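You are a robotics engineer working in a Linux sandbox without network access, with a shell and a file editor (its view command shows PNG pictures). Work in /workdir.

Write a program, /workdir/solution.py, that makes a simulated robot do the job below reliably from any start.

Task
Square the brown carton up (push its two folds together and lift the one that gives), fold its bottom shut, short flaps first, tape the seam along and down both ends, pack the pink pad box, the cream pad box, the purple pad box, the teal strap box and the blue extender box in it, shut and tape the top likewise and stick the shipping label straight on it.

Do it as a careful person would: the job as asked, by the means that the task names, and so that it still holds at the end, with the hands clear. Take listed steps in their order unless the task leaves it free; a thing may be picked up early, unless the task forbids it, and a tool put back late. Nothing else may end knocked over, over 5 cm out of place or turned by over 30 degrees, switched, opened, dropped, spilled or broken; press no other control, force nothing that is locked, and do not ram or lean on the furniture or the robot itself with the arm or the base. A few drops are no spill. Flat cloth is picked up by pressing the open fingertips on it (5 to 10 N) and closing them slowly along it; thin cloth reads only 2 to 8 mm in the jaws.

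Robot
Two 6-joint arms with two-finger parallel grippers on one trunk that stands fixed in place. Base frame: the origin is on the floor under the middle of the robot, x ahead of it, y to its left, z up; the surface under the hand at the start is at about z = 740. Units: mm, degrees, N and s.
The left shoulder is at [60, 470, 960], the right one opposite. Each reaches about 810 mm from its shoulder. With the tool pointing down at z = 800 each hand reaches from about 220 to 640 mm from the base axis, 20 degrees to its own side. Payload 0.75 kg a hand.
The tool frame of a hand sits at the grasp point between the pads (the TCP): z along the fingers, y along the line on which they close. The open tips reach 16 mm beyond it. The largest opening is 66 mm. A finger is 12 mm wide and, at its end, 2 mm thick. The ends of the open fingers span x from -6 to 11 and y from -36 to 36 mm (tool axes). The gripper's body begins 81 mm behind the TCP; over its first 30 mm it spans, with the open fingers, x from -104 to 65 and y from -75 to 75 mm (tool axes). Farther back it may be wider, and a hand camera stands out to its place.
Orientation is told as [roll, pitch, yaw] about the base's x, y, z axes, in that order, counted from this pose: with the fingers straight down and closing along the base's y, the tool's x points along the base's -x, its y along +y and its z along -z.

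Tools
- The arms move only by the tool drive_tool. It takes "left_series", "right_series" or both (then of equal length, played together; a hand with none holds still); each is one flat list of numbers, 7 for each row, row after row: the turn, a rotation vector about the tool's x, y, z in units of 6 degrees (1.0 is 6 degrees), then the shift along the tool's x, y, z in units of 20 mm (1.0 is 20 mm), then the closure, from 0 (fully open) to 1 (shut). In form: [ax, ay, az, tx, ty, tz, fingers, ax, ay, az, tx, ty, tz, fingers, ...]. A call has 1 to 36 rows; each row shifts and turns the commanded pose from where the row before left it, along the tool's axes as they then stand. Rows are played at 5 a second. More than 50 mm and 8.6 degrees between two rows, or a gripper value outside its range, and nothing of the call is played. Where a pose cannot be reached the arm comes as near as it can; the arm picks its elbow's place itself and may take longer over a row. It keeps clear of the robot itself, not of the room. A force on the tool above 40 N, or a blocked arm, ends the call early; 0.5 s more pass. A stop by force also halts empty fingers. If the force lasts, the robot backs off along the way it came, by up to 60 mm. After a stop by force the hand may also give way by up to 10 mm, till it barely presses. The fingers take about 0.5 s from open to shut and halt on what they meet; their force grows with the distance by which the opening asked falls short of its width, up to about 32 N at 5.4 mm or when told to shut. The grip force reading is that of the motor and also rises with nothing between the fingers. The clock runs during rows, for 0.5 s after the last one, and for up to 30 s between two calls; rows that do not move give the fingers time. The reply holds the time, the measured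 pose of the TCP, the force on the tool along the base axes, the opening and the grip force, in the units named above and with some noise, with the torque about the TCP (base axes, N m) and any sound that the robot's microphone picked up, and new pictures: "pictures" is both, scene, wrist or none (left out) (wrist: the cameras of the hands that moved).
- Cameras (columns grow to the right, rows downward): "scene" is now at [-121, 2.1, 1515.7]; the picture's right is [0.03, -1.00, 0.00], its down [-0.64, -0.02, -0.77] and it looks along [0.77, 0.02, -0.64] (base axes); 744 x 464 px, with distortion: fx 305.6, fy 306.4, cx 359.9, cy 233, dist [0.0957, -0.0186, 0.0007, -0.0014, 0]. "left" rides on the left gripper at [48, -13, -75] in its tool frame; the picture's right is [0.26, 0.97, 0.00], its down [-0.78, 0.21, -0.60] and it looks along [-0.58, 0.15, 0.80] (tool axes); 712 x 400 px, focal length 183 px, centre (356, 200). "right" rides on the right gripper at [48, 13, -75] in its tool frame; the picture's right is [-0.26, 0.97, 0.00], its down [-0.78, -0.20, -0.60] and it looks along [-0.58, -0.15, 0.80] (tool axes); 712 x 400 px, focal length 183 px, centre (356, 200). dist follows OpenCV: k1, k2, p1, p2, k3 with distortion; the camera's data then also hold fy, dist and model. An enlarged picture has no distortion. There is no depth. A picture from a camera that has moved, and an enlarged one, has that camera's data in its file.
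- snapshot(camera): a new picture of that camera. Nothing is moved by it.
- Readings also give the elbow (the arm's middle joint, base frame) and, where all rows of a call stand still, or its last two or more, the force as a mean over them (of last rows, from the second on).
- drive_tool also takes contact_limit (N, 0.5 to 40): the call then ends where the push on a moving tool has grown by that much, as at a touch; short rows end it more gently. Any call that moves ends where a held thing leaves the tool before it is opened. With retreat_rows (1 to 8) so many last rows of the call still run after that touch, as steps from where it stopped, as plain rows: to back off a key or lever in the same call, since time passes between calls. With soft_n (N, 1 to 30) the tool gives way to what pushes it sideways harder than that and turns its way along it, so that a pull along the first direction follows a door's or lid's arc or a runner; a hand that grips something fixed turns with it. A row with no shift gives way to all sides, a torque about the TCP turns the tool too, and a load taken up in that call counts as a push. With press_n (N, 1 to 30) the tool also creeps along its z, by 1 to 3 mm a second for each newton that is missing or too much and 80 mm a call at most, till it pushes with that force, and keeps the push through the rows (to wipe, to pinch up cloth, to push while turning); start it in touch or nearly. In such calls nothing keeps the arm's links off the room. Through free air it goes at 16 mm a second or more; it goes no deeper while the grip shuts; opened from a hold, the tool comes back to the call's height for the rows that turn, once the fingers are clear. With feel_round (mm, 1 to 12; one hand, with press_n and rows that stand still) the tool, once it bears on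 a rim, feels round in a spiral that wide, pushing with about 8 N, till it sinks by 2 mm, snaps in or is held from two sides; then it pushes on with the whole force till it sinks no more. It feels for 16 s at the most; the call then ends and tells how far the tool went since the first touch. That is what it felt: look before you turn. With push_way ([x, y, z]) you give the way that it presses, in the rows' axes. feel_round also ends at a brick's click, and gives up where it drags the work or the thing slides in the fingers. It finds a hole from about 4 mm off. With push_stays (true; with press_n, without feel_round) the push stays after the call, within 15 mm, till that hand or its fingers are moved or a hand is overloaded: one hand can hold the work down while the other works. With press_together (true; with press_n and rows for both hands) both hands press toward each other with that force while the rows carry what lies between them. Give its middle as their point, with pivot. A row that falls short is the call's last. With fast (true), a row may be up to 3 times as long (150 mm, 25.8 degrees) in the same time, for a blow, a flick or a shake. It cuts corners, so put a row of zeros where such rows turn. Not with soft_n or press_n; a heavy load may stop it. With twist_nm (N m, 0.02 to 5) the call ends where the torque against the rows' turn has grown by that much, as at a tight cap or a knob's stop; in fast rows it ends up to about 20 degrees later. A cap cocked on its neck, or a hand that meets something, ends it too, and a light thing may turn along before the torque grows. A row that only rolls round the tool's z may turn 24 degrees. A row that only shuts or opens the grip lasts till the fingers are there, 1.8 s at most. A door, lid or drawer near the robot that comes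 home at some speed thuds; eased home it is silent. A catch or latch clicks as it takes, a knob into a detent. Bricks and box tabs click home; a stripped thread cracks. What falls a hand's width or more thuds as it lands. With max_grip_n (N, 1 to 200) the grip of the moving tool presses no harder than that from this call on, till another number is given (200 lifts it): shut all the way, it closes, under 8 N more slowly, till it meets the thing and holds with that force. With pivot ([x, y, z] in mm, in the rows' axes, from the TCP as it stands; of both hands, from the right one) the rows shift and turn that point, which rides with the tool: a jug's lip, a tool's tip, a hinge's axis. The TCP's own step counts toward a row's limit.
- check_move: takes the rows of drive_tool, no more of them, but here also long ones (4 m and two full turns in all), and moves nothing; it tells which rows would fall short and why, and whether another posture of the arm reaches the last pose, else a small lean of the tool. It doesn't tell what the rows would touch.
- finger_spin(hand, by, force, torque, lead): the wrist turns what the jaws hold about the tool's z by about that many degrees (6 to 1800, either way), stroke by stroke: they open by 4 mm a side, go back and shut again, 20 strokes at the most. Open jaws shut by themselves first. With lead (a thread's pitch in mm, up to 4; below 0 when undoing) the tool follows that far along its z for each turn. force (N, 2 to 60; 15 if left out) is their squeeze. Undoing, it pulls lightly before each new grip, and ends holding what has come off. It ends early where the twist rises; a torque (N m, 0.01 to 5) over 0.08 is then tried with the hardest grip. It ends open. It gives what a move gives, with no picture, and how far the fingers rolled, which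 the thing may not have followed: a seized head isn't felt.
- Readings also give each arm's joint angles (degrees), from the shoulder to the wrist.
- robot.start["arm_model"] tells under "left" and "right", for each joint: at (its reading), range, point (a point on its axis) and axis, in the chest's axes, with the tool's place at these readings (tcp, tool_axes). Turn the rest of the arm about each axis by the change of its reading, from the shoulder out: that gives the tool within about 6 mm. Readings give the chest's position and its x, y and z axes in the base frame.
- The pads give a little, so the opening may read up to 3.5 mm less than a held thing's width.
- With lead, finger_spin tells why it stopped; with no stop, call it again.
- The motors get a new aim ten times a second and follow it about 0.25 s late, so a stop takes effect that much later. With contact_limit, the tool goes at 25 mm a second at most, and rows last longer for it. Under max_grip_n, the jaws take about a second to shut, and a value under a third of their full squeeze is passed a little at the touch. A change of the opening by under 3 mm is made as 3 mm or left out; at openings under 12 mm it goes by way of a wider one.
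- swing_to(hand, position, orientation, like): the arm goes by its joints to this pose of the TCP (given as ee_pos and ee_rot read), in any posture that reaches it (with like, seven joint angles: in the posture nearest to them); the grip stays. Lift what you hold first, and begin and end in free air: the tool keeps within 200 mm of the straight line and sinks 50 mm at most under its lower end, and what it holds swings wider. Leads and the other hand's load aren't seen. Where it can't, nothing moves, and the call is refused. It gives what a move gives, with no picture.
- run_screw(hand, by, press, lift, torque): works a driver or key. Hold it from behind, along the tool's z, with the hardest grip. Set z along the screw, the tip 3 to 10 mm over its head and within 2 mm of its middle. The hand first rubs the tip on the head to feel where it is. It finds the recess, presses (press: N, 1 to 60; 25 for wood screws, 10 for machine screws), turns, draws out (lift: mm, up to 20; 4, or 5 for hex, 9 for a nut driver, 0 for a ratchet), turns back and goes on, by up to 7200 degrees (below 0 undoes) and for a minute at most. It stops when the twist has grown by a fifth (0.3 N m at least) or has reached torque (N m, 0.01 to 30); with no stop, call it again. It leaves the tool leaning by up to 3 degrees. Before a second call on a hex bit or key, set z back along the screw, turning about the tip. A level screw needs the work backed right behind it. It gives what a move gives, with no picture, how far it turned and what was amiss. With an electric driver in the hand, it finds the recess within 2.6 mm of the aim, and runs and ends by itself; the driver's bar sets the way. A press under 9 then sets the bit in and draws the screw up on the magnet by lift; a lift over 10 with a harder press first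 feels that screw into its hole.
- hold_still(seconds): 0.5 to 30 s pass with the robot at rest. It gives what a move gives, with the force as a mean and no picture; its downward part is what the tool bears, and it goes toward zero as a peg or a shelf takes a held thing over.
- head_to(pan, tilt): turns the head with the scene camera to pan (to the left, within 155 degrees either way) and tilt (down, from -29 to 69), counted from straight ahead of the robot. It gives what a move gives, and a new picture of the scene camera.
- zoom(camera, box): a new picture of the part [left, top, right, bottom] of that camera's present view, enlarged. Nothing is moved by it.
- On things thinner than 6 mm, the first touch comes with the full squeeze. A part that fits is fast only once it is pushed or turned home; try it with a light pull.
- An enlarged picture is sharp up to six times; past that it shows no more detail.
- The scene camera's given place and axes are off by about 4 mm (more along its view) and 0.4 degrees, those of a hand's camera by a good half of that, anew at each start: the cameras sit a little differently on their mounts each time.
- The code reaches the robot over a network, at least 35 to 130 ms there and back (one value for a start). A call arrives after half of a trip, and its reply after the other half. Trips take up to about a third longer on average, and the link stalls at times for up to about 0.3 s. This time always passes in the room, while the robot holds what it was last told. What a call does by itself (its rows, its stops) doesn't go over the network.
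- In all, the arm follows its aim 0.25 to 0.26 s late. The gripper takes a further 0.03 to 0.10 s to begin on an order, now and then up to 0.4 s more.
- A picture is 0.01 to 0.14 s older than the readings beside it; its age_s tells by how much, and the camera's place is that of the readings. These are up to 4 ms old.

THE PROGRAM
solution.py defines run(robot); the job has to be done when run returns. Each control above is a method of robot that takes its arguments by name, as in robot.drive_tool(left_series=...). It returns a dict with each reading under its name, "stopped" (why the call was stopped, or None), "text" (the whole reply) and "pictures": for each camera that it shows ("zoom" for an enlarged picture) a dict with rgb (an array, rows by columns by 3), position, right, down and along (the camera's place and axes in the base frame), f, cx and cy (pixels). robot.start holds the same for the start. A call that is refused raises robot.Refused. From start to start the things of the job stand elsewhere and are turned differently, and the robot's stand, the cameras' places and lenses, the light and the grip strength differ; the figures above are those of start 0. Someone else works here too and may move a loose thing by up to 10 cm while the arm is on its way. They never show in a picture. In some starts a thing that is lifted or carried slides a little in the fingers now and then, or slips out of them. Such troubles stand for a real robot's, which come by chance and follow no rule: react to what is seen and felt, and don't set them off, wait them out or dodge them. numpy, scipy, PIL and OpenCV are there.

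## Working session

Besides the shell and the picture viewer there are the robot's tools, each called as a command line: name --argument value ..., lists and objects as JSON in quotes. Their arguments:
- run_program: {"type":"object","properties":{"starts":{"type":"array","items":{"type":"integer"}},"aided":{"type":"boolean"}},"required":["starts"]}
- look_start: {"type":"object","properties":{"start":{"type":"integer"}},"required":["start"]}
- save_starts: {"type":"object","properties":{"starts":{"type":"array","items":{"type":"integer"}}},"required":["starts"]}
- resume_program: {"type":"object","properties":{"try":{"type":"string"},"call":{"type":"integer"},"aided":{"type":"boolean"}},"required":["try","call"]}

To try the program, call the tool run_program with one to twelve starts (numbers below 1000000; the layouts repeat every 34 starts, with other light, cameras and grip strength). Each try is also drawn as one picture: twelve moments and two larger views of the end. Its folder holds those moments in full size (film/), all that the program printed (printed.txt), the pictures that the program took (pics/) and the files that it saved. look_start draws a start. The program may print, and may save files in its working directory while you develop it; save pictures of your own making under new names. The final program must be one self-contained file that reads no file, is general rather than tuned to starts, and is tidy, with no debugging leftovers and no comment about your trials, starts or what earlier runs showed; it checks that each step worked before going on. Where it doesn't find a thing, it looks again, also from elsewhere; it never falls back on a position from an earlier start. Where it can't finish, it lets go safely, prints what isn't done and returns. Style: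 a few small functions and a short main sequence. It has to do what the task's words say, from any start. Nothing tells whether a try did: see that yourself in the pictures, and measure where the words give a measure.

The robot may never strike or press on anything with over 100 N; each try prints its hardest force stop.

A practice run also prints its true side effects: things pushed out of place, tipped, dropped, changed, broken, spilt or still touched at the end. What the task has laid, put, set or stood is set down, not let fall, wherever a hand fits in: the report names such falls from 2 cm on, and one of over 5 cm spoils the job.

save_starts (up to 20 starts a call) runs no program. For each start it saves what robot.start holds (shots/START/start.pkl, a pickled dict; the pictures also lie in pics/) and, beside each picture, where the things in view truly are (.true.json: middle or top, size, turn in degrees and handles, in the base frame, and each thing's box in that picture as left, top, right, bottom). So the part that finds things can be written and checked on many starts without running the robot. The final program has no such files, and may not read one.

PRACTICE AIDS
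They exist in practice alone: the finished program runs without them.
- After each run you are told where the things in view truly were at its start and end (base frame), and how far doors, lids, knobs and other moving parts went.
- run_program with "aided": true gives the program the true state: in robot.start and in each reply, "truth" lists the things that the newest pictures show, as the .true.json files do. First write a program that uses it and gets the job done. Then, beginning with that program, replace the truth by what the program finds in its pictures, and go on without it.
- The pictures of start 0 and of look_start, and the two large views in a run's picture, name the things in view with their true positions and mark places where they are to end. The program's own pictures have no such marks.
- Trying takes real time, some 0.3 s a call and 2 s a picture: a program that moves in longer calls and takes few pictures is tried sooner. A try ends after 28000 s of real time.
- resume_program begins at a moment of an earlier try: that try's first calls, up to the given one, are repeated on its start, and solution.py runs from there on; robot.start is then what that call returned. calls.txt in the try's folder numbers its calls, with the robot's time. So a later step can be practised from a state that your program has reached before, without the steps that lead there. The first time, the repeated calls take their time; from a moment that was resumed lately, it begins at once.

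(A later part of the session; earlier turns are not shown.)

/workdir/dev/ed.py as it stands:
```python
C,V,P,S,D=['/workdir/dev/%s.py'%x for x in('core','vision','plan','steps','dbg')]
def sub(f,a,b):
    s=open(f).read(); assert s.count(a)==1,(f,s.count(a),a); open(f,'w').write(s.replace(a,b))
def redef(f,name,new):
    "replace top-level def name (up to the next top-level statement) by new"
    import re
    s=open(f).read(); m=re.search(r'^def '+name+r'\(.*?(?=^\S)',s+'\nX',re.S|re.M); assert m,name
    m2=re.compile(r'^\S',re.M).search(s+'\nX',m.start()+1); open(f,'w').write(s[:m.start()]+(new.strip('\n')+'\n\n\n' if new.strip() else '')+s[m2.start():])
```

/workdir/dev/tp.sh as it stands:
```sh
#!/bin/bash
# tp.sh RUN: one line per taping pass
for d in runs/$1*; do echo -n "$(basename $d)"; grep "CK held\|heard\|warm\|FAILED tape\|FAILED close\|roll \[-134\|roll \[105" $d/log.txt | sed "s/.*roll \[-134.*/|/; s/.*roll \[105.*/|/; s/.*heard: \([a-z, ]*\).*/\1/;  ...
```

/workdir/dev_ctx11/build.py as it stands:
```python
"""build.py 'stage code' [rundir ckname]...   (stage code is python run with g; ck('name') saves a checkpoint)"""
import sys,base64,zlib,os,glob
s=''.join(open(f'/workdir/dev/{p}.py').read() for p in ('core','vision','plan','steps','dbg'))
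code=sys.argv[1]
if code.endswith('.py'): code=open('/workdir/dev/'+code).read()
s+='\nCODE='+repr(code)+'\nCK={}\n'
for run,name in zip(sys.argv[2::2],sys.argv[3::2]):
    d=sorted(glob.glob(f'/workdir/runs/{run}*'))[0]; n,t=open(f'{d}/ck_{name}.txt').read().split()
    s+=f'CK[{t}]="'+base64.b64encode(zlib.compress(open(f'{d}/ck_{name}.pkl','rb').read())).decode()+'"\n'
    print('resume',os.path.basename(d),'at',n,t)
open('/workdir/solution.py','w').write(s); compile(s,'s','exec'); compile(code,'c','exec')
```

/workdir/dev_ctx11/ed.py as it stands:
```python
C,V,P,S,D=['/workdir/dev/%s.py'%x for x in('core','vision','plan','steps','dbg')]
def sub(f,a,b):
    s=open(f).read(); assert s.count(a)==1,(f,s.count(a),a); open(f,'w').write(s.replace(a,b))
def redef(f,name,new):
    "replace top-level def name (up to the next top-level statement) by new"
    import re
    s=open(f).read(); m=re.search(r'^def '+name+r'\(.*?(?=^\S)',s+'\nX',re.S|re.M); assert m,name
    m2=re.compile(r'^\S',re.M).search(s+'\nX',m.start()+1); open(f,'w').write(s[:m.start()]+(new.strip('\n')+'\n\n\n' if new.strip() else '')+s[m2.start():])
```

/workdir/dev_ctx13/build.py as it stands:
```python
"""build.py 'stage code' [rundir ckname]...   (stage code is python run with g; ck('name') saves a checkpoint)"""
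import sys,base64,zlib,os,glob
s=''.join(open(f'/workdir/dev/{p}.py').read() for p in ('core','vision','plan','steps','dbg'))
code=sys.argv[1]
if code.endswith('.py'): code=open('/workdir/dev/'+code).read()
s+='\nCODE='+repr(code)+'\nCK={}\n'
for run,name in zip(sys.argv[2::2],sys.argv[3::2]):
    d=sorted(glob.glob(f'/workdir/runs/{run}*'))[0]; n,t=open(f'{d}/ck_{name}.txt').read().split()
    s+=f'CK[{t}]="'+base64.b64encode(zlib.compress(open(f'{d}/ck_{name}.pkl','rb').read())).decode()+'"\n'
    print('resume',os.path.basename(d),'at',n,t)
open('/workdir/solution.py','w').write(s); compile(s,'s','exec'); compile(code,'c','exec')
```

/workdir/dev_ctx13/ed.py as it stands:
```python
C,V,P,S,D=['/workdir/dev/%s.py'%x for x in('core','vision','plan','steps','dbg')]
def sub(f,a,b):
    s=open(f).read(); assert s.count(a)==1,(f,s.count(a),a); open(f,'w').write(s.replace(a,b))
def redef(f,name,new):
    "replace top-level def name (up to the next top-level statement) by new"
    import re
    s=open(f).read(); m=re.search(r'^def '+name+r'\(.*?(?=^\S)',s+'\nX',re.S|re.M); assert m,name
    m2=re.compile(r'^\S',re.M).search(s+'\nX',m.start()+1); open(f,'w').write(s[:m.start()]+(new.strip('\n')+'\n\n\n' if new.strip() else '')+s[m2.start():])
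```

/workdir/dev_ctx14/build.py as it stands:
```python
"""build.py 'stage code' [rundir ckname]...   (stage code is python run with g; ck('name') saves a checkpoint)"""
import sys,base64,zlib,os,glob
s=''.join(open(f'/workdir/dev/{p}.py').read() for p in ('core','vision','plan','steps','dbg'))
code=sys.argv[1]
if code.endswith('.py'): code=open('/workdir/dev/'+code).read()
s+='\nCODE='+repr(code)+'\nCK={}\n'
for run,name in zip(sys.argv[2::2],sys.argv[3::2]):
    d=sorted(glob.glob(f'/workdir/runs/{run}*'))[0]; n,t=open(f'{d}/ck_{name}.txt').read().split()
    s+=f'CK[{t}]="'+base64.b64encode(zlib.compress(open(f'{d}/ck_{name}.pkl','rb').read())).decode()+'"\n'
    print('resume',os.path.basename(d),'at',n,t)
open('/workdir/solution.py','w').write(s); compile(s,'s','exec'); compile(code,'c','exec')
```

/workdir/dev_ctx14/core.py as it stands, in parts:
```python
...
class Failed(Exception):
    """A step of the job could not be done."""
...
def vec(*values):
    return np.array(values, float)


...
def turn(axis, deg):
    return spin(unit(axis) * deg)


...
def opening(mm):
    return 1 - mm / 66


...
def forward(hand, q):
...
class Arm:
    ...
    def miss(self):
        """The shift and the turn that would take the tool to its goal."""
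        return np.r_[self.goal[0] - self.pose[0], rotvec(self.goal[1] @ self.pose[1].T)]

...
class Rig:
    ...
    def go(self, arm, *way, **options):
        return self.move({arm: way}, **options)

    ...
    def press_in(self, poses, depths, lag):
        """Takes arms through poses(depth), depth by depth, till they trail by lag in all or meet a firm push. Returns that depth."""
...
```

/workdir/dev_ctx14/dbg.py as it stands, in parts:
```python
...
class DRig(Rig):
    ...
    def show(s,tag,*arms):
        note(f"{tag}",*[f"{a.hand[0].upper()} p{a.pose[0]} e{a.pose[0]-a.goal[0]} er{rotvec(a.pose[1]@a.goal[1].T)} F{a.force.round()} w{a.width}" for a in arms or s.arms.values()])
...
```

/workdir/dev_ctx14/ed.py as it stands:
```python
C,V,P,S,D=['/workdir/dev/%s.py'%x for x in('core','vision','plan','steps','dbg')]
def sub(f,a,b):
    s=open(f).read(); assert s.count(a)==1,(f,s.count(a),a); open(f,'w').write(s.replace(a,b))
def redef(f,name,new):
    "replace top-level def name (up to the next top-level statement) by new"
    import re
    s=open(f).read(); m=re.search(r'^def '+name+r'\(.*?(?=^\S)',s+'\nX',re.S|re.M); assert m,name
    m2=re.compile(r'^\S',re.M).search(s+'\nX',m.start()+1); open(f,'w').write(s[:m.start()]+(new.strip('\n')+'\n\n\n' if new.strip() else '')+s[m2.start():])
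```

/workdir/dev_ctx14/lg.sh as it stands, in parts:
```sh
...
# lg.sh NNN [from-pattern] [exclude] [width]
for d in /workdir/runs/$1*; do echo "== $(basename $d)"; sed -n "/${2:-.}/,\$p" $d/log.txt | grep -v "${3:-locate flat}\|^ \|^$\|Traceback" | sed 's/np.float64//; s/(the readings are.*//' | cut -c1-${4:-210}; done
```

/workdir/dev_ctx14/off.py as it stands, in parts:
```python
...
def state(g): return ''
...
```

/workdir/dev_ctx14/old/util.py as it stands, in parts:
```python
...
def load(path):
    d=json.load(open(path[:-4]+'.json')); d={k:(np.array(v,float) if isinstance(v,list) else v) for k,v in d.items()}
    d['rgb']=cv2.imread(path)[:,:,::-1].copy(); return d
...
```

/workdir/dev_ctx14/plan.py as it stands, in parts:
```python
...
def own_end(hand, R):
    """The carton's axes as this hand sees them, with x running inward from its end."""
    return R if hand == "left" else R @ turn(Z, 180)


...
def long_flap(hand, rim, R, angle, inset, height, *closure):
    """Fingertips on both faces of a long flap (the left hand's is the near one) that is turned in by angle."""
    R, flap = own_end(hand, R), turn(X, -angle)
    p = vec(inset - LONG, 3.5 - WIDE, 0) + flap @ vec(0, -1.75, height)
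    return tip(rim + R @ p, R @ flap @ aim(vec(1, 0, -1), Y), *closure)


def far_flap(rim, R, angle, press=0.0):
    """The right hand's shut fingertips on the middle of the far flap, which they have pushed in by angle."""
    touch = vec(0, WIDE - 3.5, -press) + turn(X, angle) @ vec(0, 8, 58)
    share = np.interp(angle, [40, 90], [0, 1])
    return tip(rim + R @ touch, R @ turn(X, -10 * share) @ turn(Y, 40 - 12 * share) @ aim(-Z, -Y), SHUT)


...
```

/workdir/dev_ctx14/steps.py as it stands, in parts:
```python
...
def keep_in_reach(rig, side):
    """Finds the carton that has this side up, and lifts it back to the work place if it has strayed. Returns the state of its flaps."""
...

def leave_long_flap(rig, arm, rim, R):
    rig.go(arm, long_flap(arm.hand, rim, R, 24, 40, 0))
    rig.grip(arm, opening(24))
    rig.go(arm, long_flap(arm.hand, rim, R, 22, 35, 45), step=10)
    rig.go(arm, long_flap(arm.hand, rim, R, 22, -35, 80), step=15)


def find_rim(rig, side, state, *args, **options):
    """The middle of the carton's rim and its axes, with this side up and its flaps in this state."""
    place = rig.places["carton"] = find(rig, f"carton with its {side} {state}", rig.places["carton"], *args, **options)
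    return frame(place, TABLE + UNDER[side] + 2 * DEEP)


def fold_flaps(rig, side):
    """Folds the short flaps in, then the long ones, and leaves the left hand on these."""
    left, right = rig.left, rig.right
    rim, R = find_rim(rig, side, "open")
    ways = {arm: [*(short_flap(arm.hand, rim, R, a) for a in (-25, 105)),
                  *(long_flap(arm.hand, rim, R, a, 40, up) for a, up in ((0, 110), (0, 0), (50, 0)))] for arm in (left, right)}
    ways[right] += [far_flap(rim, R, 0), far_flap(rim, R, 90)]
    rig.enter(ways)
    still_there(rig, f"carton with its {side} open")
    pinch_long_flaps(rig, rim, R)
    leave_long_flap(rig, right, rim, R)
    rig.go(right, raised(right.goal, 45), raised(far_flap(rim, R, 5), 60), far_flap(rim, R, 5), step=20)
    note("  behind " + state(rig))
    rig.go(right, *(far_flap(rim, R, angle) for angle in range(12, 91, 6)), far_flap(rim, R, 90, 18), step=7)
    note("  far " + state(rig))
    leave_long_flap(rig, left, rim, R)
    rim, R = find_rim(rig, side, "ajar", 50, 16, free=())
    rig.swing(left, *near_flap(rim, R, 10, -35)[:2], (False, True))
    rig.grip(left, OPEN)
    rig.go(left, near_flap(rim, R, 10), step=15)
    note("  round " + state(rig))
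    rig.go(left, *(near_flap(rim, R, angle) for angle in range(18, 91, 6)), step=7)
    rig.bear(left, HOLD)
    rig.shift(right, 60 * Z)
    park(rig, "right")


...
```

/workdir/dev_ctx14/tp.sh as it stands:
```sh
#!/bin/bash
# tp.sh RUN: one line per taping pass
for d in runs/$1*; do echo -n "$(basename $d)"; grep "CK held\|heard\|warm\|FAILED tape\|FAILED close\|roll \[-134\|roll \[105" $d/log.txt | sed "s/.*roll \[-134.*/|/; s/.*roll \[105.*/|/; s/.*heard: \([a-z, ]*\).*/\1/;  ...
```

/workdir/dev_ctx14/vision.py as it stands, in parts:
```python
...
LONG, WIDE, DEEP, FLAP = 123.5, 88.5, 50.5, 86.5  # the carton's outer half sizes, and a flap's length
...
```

View /workdir/view/a.png

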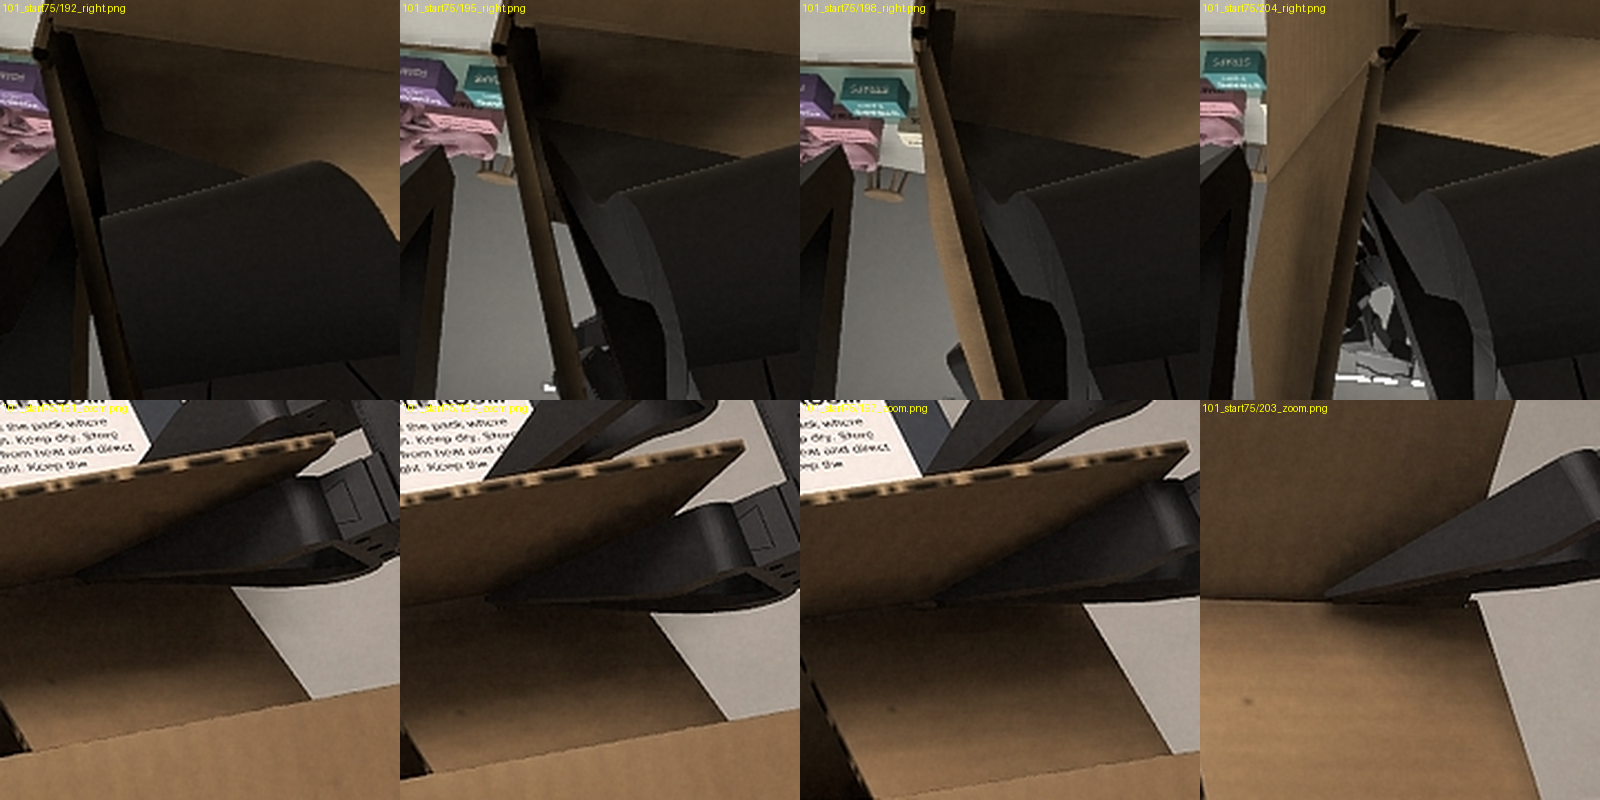

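```bash
cd /workdir && cat > /tmp/p.py <<'E'
exec(open('dev/ed.py').read())
redef(S,'leave_long_flap','''def leave_long_flap(rig, arm, rim, R):
    """Lets a long flap spring back and draws the fingers off it. The inner one has to come out of the crease first."""
    at = lambda inward, *where: long_flap(arm.hand, rim + inward * own_end(arm.hand, R)[:, 1], R, *where)
    rig.go(arm, at(0, 24, 40, 3))
    rig.show("  L 24 " + state(rig), arm)
    for inward in (7, 14, 20):
        rig.go(arm, at(inward, 24, 40, 8, opening(30)), step=3)
        rig.show("  L open " + state(rig), arm)
        rig.go(arm, at(inward, 22, 35, 45), step=10)
        rig.show("  L up " + state(rig), arm)
        if arm.miss[2] < 9:
            return rig.go(arm, at(inward, 22, -35, 80), step=15)
    raise Failed("a finger is caught in the carton")
''')
sub(S,'''range(12, 91, 6)), far_flap(rim, R, 90, 18), step=7)
''','''range(12, 91, 6)), step=7)
    rig.press_in(lambda depth: {right: far_flap(rim, R, 90, depth)}, range(5, 24, 3), 10)
''')
E
python3 /tmp/p.py; cat > dev/e41.py <<'E'
keep_in_reach(g,'bottom')
fold_flaps(g,'bottom')
g.show('end '+state(g))
E
python3 dev/build.py e41.py 100_start75 turn_bottom_up
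```

```text
resume 100_start75 at 138 185.9
```

resume_program --try "100_start75" --call 138 --aided true

```text
start 75: the program ran to its end; ended at 238 s after 29 calls; force stops 0; side effects: order carton is still touched; order carton front bottom is still touched; order carton left bottom is still touched; picture: runs/102_start75/film.png
truly, at the start (base frame, mm): pink pad box middle [538.0, 214.0, 767.0], turned 22.0 degrees; brown carton inside top [375.0, -155.0, 828.0], turned -81.0 degrees; cream pad box middle [402.0, 165.0, 767.0], turned 17.0 degrees; purple pad box middle [610.0, 148.0, 767.0], turned 20.0 degrees; teal strap box middle [494.0, 107.0, 764.0], turned 23.0 degrees; blue extender box middle [389.0, 69.0, 764.0], turned 16.0 degrees; shipping label middle [661.0, -323.0, 815.0], turned -85.0 degrees; brown carton front bottom flap middle [326.0, -163.0, 742.0], turned to 0.0 degrees (shut 90.0, open 0.0); brown carton left bottom flap middle [325.0, -127.0, 749.0], turned to 0.0 degrees (shut 90.0, open 0.0); brown carton left wall middle [413.0, -114.0, 749.0], turned to 2.0 degrees (shut 90.0, open 0.0); brown carton back bottom flap middle [352.0, -331.0, 752.0], turned to 0.0 degrees (shut 90.0, open 0.0); brown carton back wall middle [445.0, -316.0, 752.0], turned to 178.0 degrees (shut 90.0, open 0.0); brown carton left top flap middle [502.0, -100.0, 749.0], turned to 0.0 degrees (shut 90.0, open 0.0); brown carton front top flap middle [511.0, -134.0, 742.0], turned to 0.0 degrees (shut 90.0, open 0.0); brown carton back top flap middle [538.0, -302.0, 752.0], turned to 0.0 degrees (shut 90.0, open 0.0); label feeder middle [687.0, -321.0, 777.0], turned -85.0 degrees
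truly, at the end (base frame, mm): brown carton middle [279.0, -236.0, 876.0], turned -80.0 degrees; pink pad box middle [539.0, 215.0, 767.0], turned 22.0 degrees; brown carton inside top [364.0, -221.0, 921.0], turned -80.0 degrees; cream pad box middle [402.0, 166.0, 767.0], turned 17.0 degrees; purple pad box middle [610.0, 149.0, 767.0], turned 19.0 degrees; teal strap box middle [494.0, 108.0, 764.0], turned 22.0 degrees; blue extender box middle [391.0, 70.0, 764.0], turned 17.0 degrees; shipping label middle [661.0, -323.0, 815.0], turned -85.0 degrees; brown carton right bottom flap middle [376.0, -297.0, 924.0], turned to 88.5 degrees (shut 90.0, open 0.0); brown carton left bottom flap middle [352.0, -141.0, 922.0], turned to 91.0 degrees (shut 90.0, open 0.0); brown carton back bottom flap middle [432.0, -205.0, 966.0], turned to 24.6 degrees (shut 90.0, open 0.0); brown carton left wall middle [343.0, -99.0, 876.0], turned to 91.3 degrees (shut 90.0, open 0.0); brown carton front bottom flap middle [312.0, -230.0, 954.0], turned to 51.0 degrees (shut 90.0, open 0.0); brown carton right wall middle [385.0, -339.0, 876.0], turned to 91.3 degrees (shut 90.0, open 0.0); brown carton back wall middle [449.0, -202.0, 876.0], turned to 88.7 degrees (shut 90.0, open 0.0); brown carton left top flap middle [343.0, -99.0, 786.0], turned to 0.0 degrees (shut 90.0, open 0.0)
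truly, parts that move: brown carton front bottom flap turns from 90 (shut) to 0 (open) degrees: 0 at the start, 0 to 51 on the way, 51 at the end; brown carton left bottom flap turns from 90 (shut) to 0 (open) degrees: 0 at the start, 0 to 100.3 on the way, 91 at the end; brown carton left wall turns from 90 (shut) to 0 (open) degrees: 2 at the start, 2 to 92 on the way, 91.3 at the end; brown carton back bottom flap turns from 90 (shut) to 0 (open) degrees: 0 at the start, -0.9 to 49.5 on the way, 24.6 at the end; brown carton back wall turns from 90 (shut) to 0 (open) degrees: 178 at the start, 88 to 178 on the way, 88.7 at the end; brown carton left top flap turns from 90 (shut) to 0 (open) degrees: 0 at the start, 0 to 0 on the way, 0 at the end; brown carton front top flap turns from 90 (shut) to 0 (open) degrees: 0 at the start, 0 to 0.2 on the way, 0.2 at the end; brown carton back top flap turns from 90 (shut) to 0 (open) degrees: 0 at the start, 0 to 0.7 on the way, 0.7 at the end
EXC Failed('a finger is caught in the carton')
```

```bash
cd /workdir && sed -n '/rolled/,$p' runs/102_start75/log.txt | sed 's/\.0\b//g; s/  */ /g; s/\[ /[/g; s/ [a-z]*.wall=[0-9]*//g' | cut -c1-220
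```

```text
[159] rolled C [293, -232, 876] -77 tilt 90 back.b=50 front.b=48 left.b=93 right.b=92
[160] L 24 C [293, -232, 876] -77 tilt 90 back.b=27 front.b=49 left.b=92 right.b=88 R p[478.9 -282. 944.6] e[-0.2 -1.2 3.3] er[0.2 -0.5 -0.2] F[-16. 0. 12.] w2.7
[161] L open C [278, -236, 876] -79 tilt 90 back.b=25 front.b=50 left.b=92 right.b=103 R p[471.6 -288.2 940.6] e[1.1 -5.1 -5.3] er[-0.8 0.5 -0.3] F[18. 5. 0.] w29.2
[162] L up C [278, -236, 876] -80 tilt 90 back.b=25 front.b=50 left.b=91 right.b=89 R p[458. -299.6 967.8] e[-1. -8.3 -12.6] er[-1.6 0.9 -0.1] F[-2. 1. -8.] w30
[163] L open C [278, -236, 876] -80 tilt 90 back.b=25 front.b=51 left.b=91 right.b=107 R p[463.4 -291.7 939. ] e[-0.3 -6.8 -6.9] er[-1.2 0.5 -0.3] F[4. -2. 9.] w29.6
[164] L up C [278, -236, 876] -80 tilt 90 back.b=25 front.b=51 left.b=91 right.b=88 R p[450.9 -302. 969. ] e[-1.4 -8.8 -11.4] er[-1.5 0.9 0. ] F[-2. 1. -9.] w30
[165] L open C [279, -236, 876] -80 tilt 90 back.b=25 front.b=51 left.b=91 right.b=107 R p[457.9 -293.3 938.8] e[0.1 -6.9 -7.1] er[-1.2 0.8 -0.1] F[3. -2. 10.] w29.6
[166] L up C [279, -236, 876] -80 tilt 90 back.b=25 front.b=51 left.b=91 right.b=88 R p[445.5 -302.2 968.3] e[-0.9 -7.5 -12.1] er[-1.5 0.7 0.1] F[-2. 1. -8.] w30
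[166] EXC Traceback (most recent call last):
 File "solution.py", line 1882, in run
 try: exec(CODE,env)
 ~~~~^^^^^^^^^^
 File "<string>", line 2, in <module>
 File "solution.py", line 1377, in fold_flaps
 leave_long_flap(rig, right, rim, R)
 ~~~~~~~~~~~~~~~^^^^^^^^^^^^^^^^^^^^
 File "solution.py", line 1358, in leave_long_flap
 raise Failed("a finger is caught in the carton")
<run_path>.Failed: a finger is caught in the carton

[166] at exc L p[280.5 -138.3 941.3] e[3.4 0.4 5.2] er[-0.8 -1. -0.4] F[-3. 4. 9.] w3.5 R p[445.5 -302.2 968.3] e[-0.9 -7.5 -12.1] er[-1.5 0.7 0.1] F[-2. 1. -8.] w30
[166] C [279, -236, 876] -80 tilt 90 back.b=25 front.b=51 left.b=91 right.b=88
```

```bash
cd /workdir && cat > /tmp/a.py <<'E'
exec(open('/workdir/dev/off.py').read())
import sys
for h in ('right','left'):
  for l in [l for l in open('runs/102_start75/kp.txt') if l.startswith(h)][3:]:
    w=l.split(); v=np.array(w[2:],float); t=forward(h,v[:6]); m=forward(h,v[6:12])
    print(h[0],w[1][:5],m[0].round(),'lag',(t[0]-m[0]).round(),'dq',(v[:6]-v[6:12]).round(1),'F',v[12:15].round(),'q',v[6:12].round())
E
python3 /tmp/a.py | sed 's/\. / /g; s/\.]/]/g; s/  */ /g'; sed -n 10,30p runs/102_start75/calls.txt | tr '\n' ';'
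```

```text
r swing [ 510 -349 1286] lag [-1 -1 8] dq [-0.3 0 -1 -0.3 -0.6 0.1] F [-12 0 -8] q [ 6 -16 103 -91 -23 41]
r swing [ 477 -319 1203] lag [ 0 -0 6] dq [ 0 -0.1 -0.9 -0.3 0 0.4] F [-11 1 -8] q [ 0 -11 100 -114 -55 51]
r swing [ 408 -363 1110] lag [ 1 -1 4] dq [-0.1 0 -0.8 -0 -0.3 0.1] F [-12 2 -8] q [ -4 -6 98 -138 -86 60]
r drive [ 419 -361 979] lag [-1 1 1] dq [ 0.1 -0.2 0.1 0.2 -0.1 0.1] F [-1 -0 4] q [ -4 12 102 -138 -86 60]
r drive [ 397 -277 934] lag [-1 -0 -3] dq [ 0.1 0.2 0.3 -0.3 0.3 0.3] F [4 0 9] q [ 11 11 110 -139 -68 67]
r drive [ 485 -274 987] lag [-0 2 2] dq [ 0.1 -0.1 -0 0.4 0.1 -0.2] F [4 0 6] q [ 7 24 82 -135 -84 73]
r drive [ 486 -271 949] lag [ -1 -1 -10] dq [ 0.1 0.9 0.3 -0.7 0.4 -0.7] F [ 6 -0 15] q [ 7 26 87 -133 -79 68]
r drive [ 485 -272 938] lag [ -1 -6 -10] dq [-0.3 0.7 0.4 -1.3 0.4 -0.5] F [ 4 1 13] q [ 8 27 87 -134 -78 67]
r drive [ 485 -272 936] lag [ 0 -10 -9] dq [-0.8 0.4 0.5 -1.4 0.3 -0.3] F [ 3 6 11] q [ 8 27 87 -134 -78 67]
r drive [ 485 -272 935] lag [ 0 -12 -3] dq [-1 -0.4 0.6 -1.6 0.2 -0.3] F [11 7 9] q [ 7 27 87 -134 -78 68]
r drive [ 472 -280 936] lag [ 4 -9 -3] dq [-1 0.3 0.4 0.9 0.6 -2 ] F [ 4 2 13] q [ 4 14 120 -95 -53 -4]
r drive [ 479 -279 942] lag [ 2 -5 -9] dq [-0.3 1.3 -0.8 -1.7 -0.1 0.3] F [-16 0 12] q [ 6 17 105 -121 -60 39]
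r drive [ 472 -285 938] lag [-2 -3 8] dq [-0.3 -1.5 0.5 -0.6 -0.2 -0.5] F [18 5 0] q [ 5 16 107 -122 -60 39]
r drive [ 458 -296 965] lag [ 3 -1 19] dq [-0.2 -1.9 -1 0.1 -0.4 0.1] F [-2 1 -8] q [ 4 12 106 -127 -65 45]
r drive [ 463 -288 936] lag [-1 1 -3] dq [ 0.1 0.4 0.1 0.2 0.1 -0.6] F [ 4 -2 9] q [ 5 15 109 -122 -60 38]
r drive [ 451 -299 966] lag [ 4 -0 17] dq [-0.1 -1.7 -0.9 0.2 -0.2 0.1] F [-2 1 -9] q [ 4 11 108 -127 -65 45]
r drive [ 458 -290 936] lag [-1 1 -3] dq [ 0.1 0.2 0.5 0.4 0.5 -0.9] F [ 3 -2 10] q [ 5 14 110 -123 -60 38]
r drive [ 446 -299 966] lag [ 3 -1 17] dq [-0.3 -1.8 -0.9 0.1 -0.5 0.3] F [-2 1 -8] q [ 4 10 109 -126 -65 44]
l drive [ 263 -140 985] lag [-2 -0 4] dq [-0.1 -0.4 0.2 -0.6 -0.3 0.5] F [ 2 -4 6] q [-71 32 69 -4 35 8]
l drive [ 262 -141 943] lag [-2 0 -5] dq [-0.1 0.3 0.2 -0.6 -0 0.6] F [ 3 -5 10] q [-71 34 74 -6 27 10]
l drive [ 261 -140 935] lag [-0 2 -7] dq [ 0 0.4 0 0.2 0.7 -0.4] F [ 1 -4 10] q [-71 34 74 -7 27 11]
l drive [ 262 -139 934] lag [ 2 2 -6] dq [ 0.1 0.5 -0.2 0.7 0.6 -1 ] F [-1 3 7] q [-71 34 74 -6 28 11]
l drive [ 280 -133 933] lag [-8 -3 -4] dq [-0.6 0.7 -0.3 -0.6 0.7 -1.5] F [-6 12 9] q [-57 43 69 -70 50 39]
10 11.3 s swing_to;11 12.7 s swing_to;12 12.8 s snapshot;13 14.2 s swing_to;14 15.6 s swing_to;15 15.6 s snapshot;16 17.1 s swing_to;17 18.5 s swing_to;18 18.5 s snapshot;19 20.1 s drive_tool;20 21.4 s swing_to;21 22.7 s swing_to;22 24.4 s swing_to;23 24.6 s snapshot;24 26.0 s swing_to;25 27.3 s swing_to;26 27.4 s snapshot;27 28.8 s swing_to;28 30.0 s swing_to;29 30.1 s snapshot;30 31.5 s swing_to;
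```

```bash
cd /workdir && cat > /tmp/p.py <<'E'
exec(open('dev/ed.py').read())
redef(S,'leave_long_flap','''def leave_long_flap(rig, arm, rim, R, inward):
    """Lets a long flap spring back and draws the fingers off it. The hand moves inward, which frees its tip from the crease."""
    rig.go(arm, long_flap(arm.hand, rim, R, 24, 40, 3))
    at = partial(long_flap, arm.hand, rim + inward * own_end(arm.hand, R)[:, 1], R)
    rig.go(arm, at(24, 40, 10, opening(30)), step=3)
    rig.show("  L open " + state(rig), arm)
    arm.trim = np.zeros(6)
    rig.go(arm, at(22, 35, 45), step=10)
    rig.show("  L up " + state(rig), arm)
    rig.go(arm, at(22, -35, 80), step=15)
''')
sub(S,'leave_long_flap(rig, right, rim, R)','leave_long_flap(rig, right, rim, R, 10)')
sub(S,'leave_long_flap(rig, left, rim, R)','leave_long_flap(rig, left, rim, R, 3)')
E
python3 /tmp/p.py; python3 dev/build.py e41.py 100_start75 turn_bottom_up
```

```text
resume 100_start75 at 138 185.9
```

resume_program --try "100_start75" --call 138 --aided true

```text
start 75: the program ran to its end; ended at 269 s after 50 calls; force stops 0; side effects: order carton back bottom is still touched; order carton front bottom is still touched; picture: runs/103_start75/film.png
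truly, at the start (base frame, mm): pink pad box middle [538.0, 214.0, 767.0], turned 22.0 degrees; brown carton inside top [375.0, -155.0, 828.0], turned -81.0 degrees; cream pad box middle [402.0, 165.0, 767.0], turned 17.0 degrees; purple pad box middle [610.0, 148.0, 767.0], turned 20.0 degrees; teal strap box middle [494.0, 107.0, 764.0], turned 23.0 degrees; blue extender box middle [389.0, 69.0, 764.0], turned 16.0 degrees; shipping label middle [661.0, -323.0, 815.0], turned -85.0 degrees; brown carton front bottom flap middle [326.0, -163.0, 742.0], turned to 0.0 degrees (shut 90.0, open 0.0); brown carton left bottom flap middle [325.0, -127.0, 749.0], turned to 0.0 degrees (shut 90.0, open 0.0); brown carton left wall middle [413.0, -114.0, 749.0], turned to 2.0 degrees (shut 90.0, open 0.0); brown carton back bottom flap middle [352.0, -331.0, 752.0], turned to 0.0 degrees (shut 90.0, open 0.0); brown carton back wall middle [445.0, -316.0, 752.0], turned to 178.0 degrees (shut 90.0, open 0.0); brown carton left top flap middle [502.0, -100.0, 749.0], turned to 0.0 degrees (shut 90.0, open 0.0); brown carton front top flap middle [511.0, -134.0, 742.0], turned to 0.0 degrees (shut 90.0, open 0.0); brown carton back top flap middle [538.0, -302.0, 752.0], turned to 0.0 degrees (shut 90.0, open 0.0); label feeder middle [687.0, -321.0, 777.0], turned -85.0 degrees
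truly, at the end (base frame, mm): brown carton middle [277.0, -235.0, 876.0], turned -81.0 degrees; pink pad box middle [539.0, 215.0, 767.0], turned 22.0 degrees; brown carton inside top [363.0, -222.0, 921.0], turned -81.0 degrees; cream pad box middle [402.0, 166.0, 767.0], turned 17.0 degrees; purple pad box middle [610.0, 149.0, 767.0], turned 19.0 degrees; teal strap box middle [494.0, 108.0, 764.0], turned 22.0 degrees; blue extender box middle [391.0, 70.0, 764.0], turned 17.0 degrees; shipping label middle [661.0, -323.0, 815.0], turned -85.0 degrees; brown carton left bottom flap middle [352.0, -140.0, 923.0], turned to 90.0 degrees (shut 90.0, open 0.0); brown carton left wall middle [344.0, -98.0, 876.0], turned to 92.1 degrees (shut 90.0, open 0.0); brown carton back bottom flap middle [405.0, -209.0, 927.0], turned to 90.3 degrees (shut 90.0, open 0.0); brown carton front bottom flap middle [320.0, -228.0, 927.0], turned to 90.3 degrees (shut 90.0, open 0.0); brown carton back wall middle [448.0, -202.0, 876.0], turned to 87.9 degrees (shut 90.0, open 0.0); brown carton right bottom flap middle [373.0, -296.0, 923.0], turned to 90.0 degrees (shut 90.0, open 0.0); brown carton left top flap middle [344.0, -98.0, 786.0], turned to 0.0 degrees (shut 90.0, open 0.0); brown carton front top flap middle [281.0, -234.0, 783.0], turned to 4.6 degrees (shut 90.0, open 0.0)
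truly, parts that move: brown carton front bottom flap turns from 90 (shut) to 0 (open) degrees: 0 at the start, 0 to 90.3 on the way, 90.3 at the end; brown carton left bottom flap turns from 90 (shut) to 0 (open) degrees: 0 at the start, 0 to 101.6 on the way, 90 at the end; brown carton left wall turns from 90 (shut) to 0 (open) degrees: 2 at the start, 2 to 92.1 on the way, 92.1 at the end; brown carton back bottom flap turns from 90 (shut) to 0 (open) degrees: 0 at the start, -0.4 to 90.3 on the way, 90.3 at the end; brown carton back wall turns from 90 (shut) to 0 (open) degrees: 178 at the start, 87.9 to 178 on the way, 87.9 at the end; brown carton left top flap turns from 90 (shut) to 0 (open) degrees: 0 at the start, 0 to 0 on the way, 0 at the end; brown carton front top flap turns from 90 (shut) to 0 (open) degrees: 0 at the start, 0 to 5.1 on the way, 4.6 at the end; brown carton back top flap turns from 90 (shut) to 0 (open) degrees: 0 at the start, -0.7 to 1.1 on the way, 0.8 at the end
```

```bash
cd /workdir && sed -n '/rolled/,$p' runs/103_start75/log.txt | sed 's/\.0\b//g; s/  */ /g; s/\[ /[/g; s/ [a-z]*.wall=[0-9]*//g' | cut -c1-200; dev/tp.sh 100 | cut -c1-200
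```

```text
[159] rolled C [294, -231, 876] -77 tilt 90 back.b=49 front.b=49 left.b=92 right.b=93
[161] L open C [277, -236, 876] -80 tilt 90 back.b=24 front.b=50 left.b=91 right.b=100 R p[469.9 -291.3 942.5] e[3.2 -7.2 -5.1] er[-1.3 -0.2 -0.2] F[17. 4. -0.] w29.2
[162] L up C [278, -236, 876] -80 tilt 90 back.b=24 front.b=51 left.b=91 right.b=89 R p[456.1 -292.9 979.7] e[0. -0.8 -0.6] er[-0.2 -0.1 -0.2] F[-2. 1. -8.] w30
[164] behind C [279, -235, 876] -80 tilt 90 back.b=23 front.b=51 front.t=5 left.b=90 right.b=89
[166] press 5 [(8, 15)]
[167] press 8 [(9, 15)]
[168] press 11 [(11, 17)]
[168] far C [278, -236, 876] -80 tilt 90 back.b=90 front.b=51 left.b=90 right.b=90
[170] L open C [280, -235, 876] -81 tilt 90 back.b=90 front.b=26 left.b=90 right.b=90 L p[268. -140.4 949.9] e[-11.6 -2.4 2.2] er[0.3 0.7 -0.8] F[-9. 5. -3.] w29.2
[171] L up C [280, -235, 876] -81 tilt 90 back.b=90 front.b=26 left.b=90 right.b=90 L p[290.8 -130.3 978.3] e[0.5 -0.4 -2.1] er[0.3 0.2 0.2] F[-2. 1. -8.] w30
[173] locate carton with its bottom ajar scene [371.4 -219.5 -79.1] score 0.78 match 0.54
[177] round C [279, -235, 876] -81 tilt 90 back.b=90 front.b=26 left.b=90 right.b=90
[188] end C [277, -235, 876] -81 tilt 90 back.b=90 front.b=90 front.t=5 left.b=90 right.b=90 L p[351.9 -145.3 946.2] e[0. 1.5 0.7] er[0.5 -0.1 -0.4] F[-1. 2. 17.] w65.9 R p[221.2 -400.5 1101. ] e[1.2 
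100_start68
   [186]bottom:rr|rrrrrrrrr|rrS s=1.06 l=1.17 r=1.08
   [697]top:rr|rrrrrrrrr|rrS s=1.1 l=1.19 r=1.18
100_start69
   [190]bottom:rr|rrrrrrrrrr|rrS s=1.15 l=1.13 r=1.1
   [702]top:rr|rrrrrrrrr|rrrS s=1.14 l=1.23 r=1.68
100_start70 F(a move was cut) s=0.44 l=0.48 r=0.51
   [259]bottom: F(the tape does ) F(the tape does ) F(the tape does ) F(tape_seam did )
   [526]bottom+:rr|rrrrrrrrr|rrS s=1.11 l=0.9 r=1.08 F(a move was cut)[1066]   warm scene ['-0.89' '0.51' '0.49'] l=0.48 r=0.5
   [1087]top:rr||S F(a move was cut) F(the tape does ) F(the tape does ) F(tape_seam did ) F(a move was cut) F(a move was cut)

100_start71
   [184]bottom:rr|rrrrrrrrr|rrrS s=1.06 l=0.91 r=1.13
   [686]top:rr|rrrrrrrrrr|SrS s=1.03 l=0.48 r=0.95 F(the tape does ) s=1.04 l=0.47 r=0.95
   [851]top+:rr|rrrrrrrrr|SrS s=1.04 l=0.48 r=0.97 F(the tape does ) s=1.02 l=0.48 r=0.95

100_start72 F(a move was cut) s=0.49 l=0.48 r=0.56
   [214]bottom: F(the tape does ) F(the tape does ) F(the tape does ) F(tape_seam did )
   [447]bottom+:rr|rrrrrrrrr|rrS s=1.08 l=1.06 r=1.14
   [930]top:rr|rrrrrrrrr|rrS s=1.14 l=1.08 r=1.16
100_start73
   [186]bottom:rr|rrrrrrrrr|rrrS s=1.03 l=1.14 r=1.06 F(a move was cut)[705]   warm scene ['-0.8' '0.48' '0.48'] l=0.51 r=0.56
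   [727]top:rr|S| s=0.44 l=0.49 r=0.97 F(the tape does )
   [916]top+:rr|rrrrrrrrr|rrrS s=1.09 l=1.14 r=1.02
100_start74
   [179]bottom:rr|rrrrrrrrr|rrS s=1.07 l=1.04 r=1.07
   [805]top:rr|rrrrrrrrr|rrrS s=1.09 l=1.1 r=1.2
100_start75 F(a move was cut) F(the carton wit) F(a move was cut) F(the carton wit) F(the carton wit)
100_start76
   [217]bottom:rr|rrrrrrrrr|rrrS s=1.07 l=1.12 r=1.21
   [730]top:rr|rrrrrrrrr|rrS s=1.07 l=1.23 r=1.23
100_start77
   [185]bottom:rr|rrrrrrrrr|rrS s=1.09 l=1.2 r=1.24
   [698]top:rr|rrrrrrrrr|rrS s=1.1 l=1.18 r=1.06
100_start78
   [191]bottom:r|S, rrrrrrrrr|rS s=0.44 l=0.98 r=0.55 F(the tape does ) s=0.45 l=0.97 r=0.56
   [375]bottom+:r|S, rrrrrrrrr|rrS s=0.44 l=0.95 r=0.57 F(the tape does ) s=0.45 l=0.96 r=0.54
   [530]bottom++:r|S, rrr F(a move was cut)rSrr|rrrrrrr|rrrrrrS s=0.92 l=0.93 r=1.06

100_start79
   [190]bottom:r|rrrrrrrrr|rrS s=1.05 l=1.08 r=1.34 F(a move was cut)
   [738]top: F(the carton has)
   [789]top+:rrr|rrrrrrrrr|rrrS, rS s=1.04 l=1.05 r=1.14
```

```bash
cd /workdir && python3 - <<'E'
exec(open('dev/ed.py').read())
sub(S,'''    rig.go(arm, at(24, 40, 10, opening(30)), step=3)
    rig.show("  L open " + state(rig), arm)
    arm.trim = np.zeros(6)
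''','''    arm.trim = np.zeros(6)
    rig.go(arm, at(24, 40, 8, opening(30)), step=3)
    rig.show("  L open " + state(rig), arm)
''')
E
f(){ sed -n "$2p" runs/100_start$1/log.txt | grep -v '^ \|^$' | sed 's/np.float64//; s/(the readings are[^C]*//; s/\.0\b//g; s/\. / /g; s/\.]/]/g; s/  */ /g; s/\[ /[/g; s/ [a-z]*.wall=[0-9]*//g; s/drive_tool//' | cut -c1-170; }; grep -n "CK held" runs/100_start78/log.txt runs/100_start71/log.txt | cut -c1-150; f 78 '/CK held_bottom t/,/\[232\]/'
```

```text
runs/100_start78/log.txt:81:[191] CK held_bottom t=282.9 C [263.0, -252.0, 875.0] -84.0 tilt 88 back.b=90 back.wall=88 front.b=90 front.t=5 left.b=90 
runs/100_start78/log.txt:189:[375] CK held_bottom+ t=529.0 C [265.0, -255.0, 874.0] -85.0 tilt 89 back.b=90 back.wall=88 front.b=90 left.b=90 left.wal
runs/100_start78/log.txt:279:[530] CK held_bottom++ t=731.2 C [257.0, -248.0, 872.0] -88.0 tilt 89 back.b=90 back.wall=88 front.b=90 left.b=90 left.wa
runs/100_start78/log.txt:557:[1113] CK held_top t=1599.4 C [465.0, -202.0, 792.0] -77.0 tilt 90 back.b=90 back.t=90 back.wall=88 front.b=90 front.t=90
runs/100_start71/log.txt:75:[184] CK held_bottom t=263.2 C [290.0, -224.0, 876.0] -76.0 tilt 90 back.b=90 back.wall=88 front.b=90 front.t=6 left.b=90 
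runs/100_start71/log.txt:305:[686] CK held_top t=996.5 C [475.0, -179.0, 792.0] -76.0 tilt 90 back.b=90 back.t=90 back.wall=89 front.b=90 front.t=90 l
runs/100_start71/log.txt:413:[851] CK held_top+ t=1204.9 C [475.0, -179.0, 792.0] -76.0 tilt 90 back.t=90 back.wall=89 front.t=90 left.t=90 left.wall=
runs/100_start71/log.txt:521:[1017] CK held_top++ t=1414.4 C [475.0, -178.0, 792.0] -76.0 tilt 90 back.t=90 back.wall=89 front.t=90 left.t=90 left.wal
[191] CK held_bottom t=282.9 C [263, -252, 875] -84 tilt 88 back.b=90 front.b=90 front.t=5 left.b=90 right.b=90
[192] follow [353.3 -237.3 -82.6] 0.47 
[193] locate tape gun scene [529.2 -538.3 10.9] score 0.87 match 0.96
[196] locate tape gun right [528.2 -538.3 10.3] score 0.78 match 1.00
[196] seen [529.2 -538.3 10.9] [528.2 -538.3 10.3] OLD [490, -555, 769] yaw 10 tilt 0
[201] at gun pivot 0.3 O-err [-2 -3.2 2 ] w 46 
[205] grip [-4.9 0.5 -2 -0 -3 0.5] 0.81 n 1 pivot 0.4 O-err [-5.1 -0.4 -0 ] w 21.8 
[210] grip [1.3 0.2 0.4 -1.2 -0.5 -0.4] 0.69 n 1 pivot 0.5 O-err [1.2 -1.5 5.2] w 21.8 
[211] follow [349.8 -237.6 -82.7] 0.49 
[212] roll [148 -28 9] w 21.8 l 9 t -2 ax [-1 1] m [1 0 4] true [139 -3 -34] mine [147 -3 -32] F 10
[216] roll [124 -28 9] w 21.8 l 12 t -1 ax [1 1] m [-4 -0 0] true [129 -1 -30] mine [136 -1 -28] F 16
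[217] !  ['heard: rip']
[217] roll [124 -28 9] w 21.9 l 11 t 0 ax [1 -1] m [-4 -1 -1] true [130 19 -29] mine [129 4 -27] F 7
[218] roll [120 -17 9] w 21.9 l 11 t -1 ax [4 0] m [-5 0 2] true [129 23 -22] mine [127 0 -19] F 16
[219] roll [120 -6 9] w 21.9 l 11 t -1 ax [4 0] m [-4 -1 2] true [130 24 -11] mine [126 1 -8] F 14
[220] roll [120 -4 10] w 21.9 l 13 t 0 ax [4 -1] m [-3 0 1] true [131 26 -7] mine [127 1 -5] F 15
[221] roll [128 6 12] w 21.8 l 13 t -0 ax [3 -1] m [1 1 1] true [131 23 2] mine [128 0 5] F 15
[222] roll [120 22 14] w 21.8 l 15 t -1 ax [5 0] m [1 1 1] true [122 21 18] mine [118 -1 21] F 14
[223] grip [-1.2 0.3 0.4 0.5 -0.2 0.5] 0.66 n 1 pivot 0.9 O-err [0.9 -2.3 6.1] w 21.8 
[224] follow [335.9 -229 -88.4] 0.41 
[225] roll [105 18 12] w 21.8 l 12 t -1 ax [-1 0] m [1 -0 1] true [95 -4 16] mine [104 -0 17] F 14
[226] !  ['heard: snap, rip']
[226] roll [103 9 12] w 21.8 l 12 t -0 ax [-2 -1] m [0 -1 -3] true [94 -2 11] mine [104 2 12] F 9
[227] roll [101 3 12] w 21.8 l 12 t 1 ax [-0 -1] m [-1 -1 -9] true [93 0 11] mine [104 6 12] F 13
[228] roll [98 -2 12] w 21.8 l 13 t -0 ax [-2 -1] m [-3 -1 -14] true [94 -2 11] mine [103 5 12] F 15
[229] locate roller scene [313.7 -331.8 -4.5] score 0.84 match 0.72
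[229] aside -1 q 1.56
[230] !  ['heard: rip']
[230] roll [75 -2 12] w 21.8 l 13 t -1 ax [-3 0] m [-3 -0 -14] true [71 -6 11] mine [79 0 12] F 11
[231] locate roller scene [309.9 -307.3 -4.6] score 0.81 match 0.79
[231] aside 1 q 1.60
[232] !  ['heard: rip']
```

```bash
cd /workdir && cat dev/m7.py | head -30; cat > /tmp/a.py <<'E'
exec(open('/workdir/dev/off.py').read())
import re
for r in sorted(glob.glob('runs/094_start*')+glob.glob('runs/100_start*')):
    try: d=pickle.load(open(r+'/ck_held_bottom.pkl','rb'))[0]
    except Exception: continue
    c=d['truth']['brown carton']; n=int(r[14:])%34
    ends=[(np.array(c['centre'])+turn(Z,c['yaw'])@vec(e*LONG,0,0))[0] for e in(-1,1)]
    print(r[5:8],r[14:],n,'edge',round(d['edge']),'plan',d['work_place'],'true',c['centre'][:2],c['yaw'],'tilt',c['tilt'],'ends-edge',np.round(np.array(ends)-d['edge']))
E
python3 /tmp/a.py | sed 's/\.0\b//g; s/\. / /g; s/\.]/]/g; s/  */ /g'
```

```text
exec(open('/workdir/dev/off.py').read())
note=lambda *a:None
import sys,time
for n in eval(sys.argv[1]):
    t=time.process_time()
    g=FakeRig(n); g.gun_home=g.places['tape gun'].copy(); out=[]
    p=bottom_up_place(g)
    m=[*closing_margins(g,p,187.5),*clasp_margins(g,p+CREEP,(-50,DEEP+FLAP+15),(55,DEEP+FLAP))]
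    g.places['tape gun']=vec(480,min(g.gun_home[1],-560),5); q=upright_place(g)
    k=[*closing_margins(g,q,104.5),*clasp_margins(g,q,(-34,WIDE+55),(55,DEEP+37)),*gun_margins(q+CREEP,108,g.gun_home),comfort("right",[in_slot(name,q,up) for name in("pink","purple") for up in(0,215)])]
    N='up foot edge gun gunq3 lhold gunfoot gunhand lflap rflap lroom lease rroom rease homefoot homehand slot'.split()
    low=lambda m:' '.join(f'{N[i]}={m[i]:.0f}' for i in np.argsort(m)[:3])
    print(n,*p.astype(int),low(m),'|',*q.astype(int),low(k),f'{time.process_time()-t:.0f}s',flush=True)
094 35 1 edge 236 plan [ 390 -160 -66] true [291, -192] -71 tilt 90 ends-edge [15 95]
094 36 2 edge 220 plan [ 350 -230 -78] true [263, -244] -82 tilt 90 ends-edge [26 60]
094 37 3 edge 284 plan [ 360 -240 -78] true [272, -258] -82 tilt 90 ends-edge [-29 5]
094 41 7 edge 232 plan [ 370 -210 -74] true [282, -231] -78 tilt 90 ends-edge [24 76]
094 44 10 edge 284 plan [ 370 -230 -76] true [282, -246] -81 tilt 90 ends-edge [-21 17]
094 49 15 edge 236 plan [ 350 -230 -78] true [263, -247] -82 tilt 90 ends-edge [10 44]
094 50 16 edge 216 plan [ 390 -160 -66] true [302, -198] -71 tilt 90 ends-edge [ 46 126]
094 55 21 edge 236 plan [ 370 -210 -74] true [281, -235] -78 tilt 90 ends-edge [19 71]
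094 62 28 edge 232 plan [ 400 -150 -64] true [303, -190] -69 tilt 90 ends-edge [ 27 115]
094 65 31 edge 232 plan [ 410 -160 -66] true [310, -194] -71 tilt 90 ends-edge [ 38 118]
094 66 32 edge 232 plan [ 370 -210 -74] true [282, -231] -78 tilt 90 ends-edge [24 76]
094 67 33 edge 284 plan [ 390 -200 -72] true [298, -225] -78 tilt 90 ends-edge [-12 40]
100 68 0 edge 232 plan [ 340 -220 -78] true [251, -229] -83 tilt 90 ends-edge [ 4 34]
100 69 1 edge 236 plan [ 390 -160 -66] true [295, -194] -71 tilt 90 ends-edge [19 99]
100 70 2 edge 216 plan [ 350 -230 -78] true [205, -252] -77 tilt 90 ends-edge [-39 17]
100 71 3 edge 288 plan [ 380 -200 -72] true [290, -224] -76 tilt 90 ends-edge [-28 32]
100 72 4 edge 232 plan [ 340 -220 -78] true [196, -231] -79 tilt 88 ends-edge [-60 -12]
100 73 5 edge 236 plan [ 330 -230 -80] true [235, -238] -85 tilt 90 ends-edge [-12 10]
100 74 6 edge 236 plan [ 340 -220 -78] true [242, -230] -82 tilt 90 ends-edge [-11 23]
100 76 8 edge 280 plan [ 370 -210 -74] true [283, -230] -79 tilt 90 ends-edge [-21 27]
100 77 9 edge 280 plan [ 360 -240 -78] true [278, -258] -83 tilt 90 ends-edge [-17 13]
100 78 10 edge 280 plan [ 360 -240 -78] true [263, -252] -84 tilt 88 ends-edge [-30 -4]
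100 79 11 edge 288 plan [ 370 -240 -76] true [272, -262] -80 tilt 89 ends-edge [-37 5]
```

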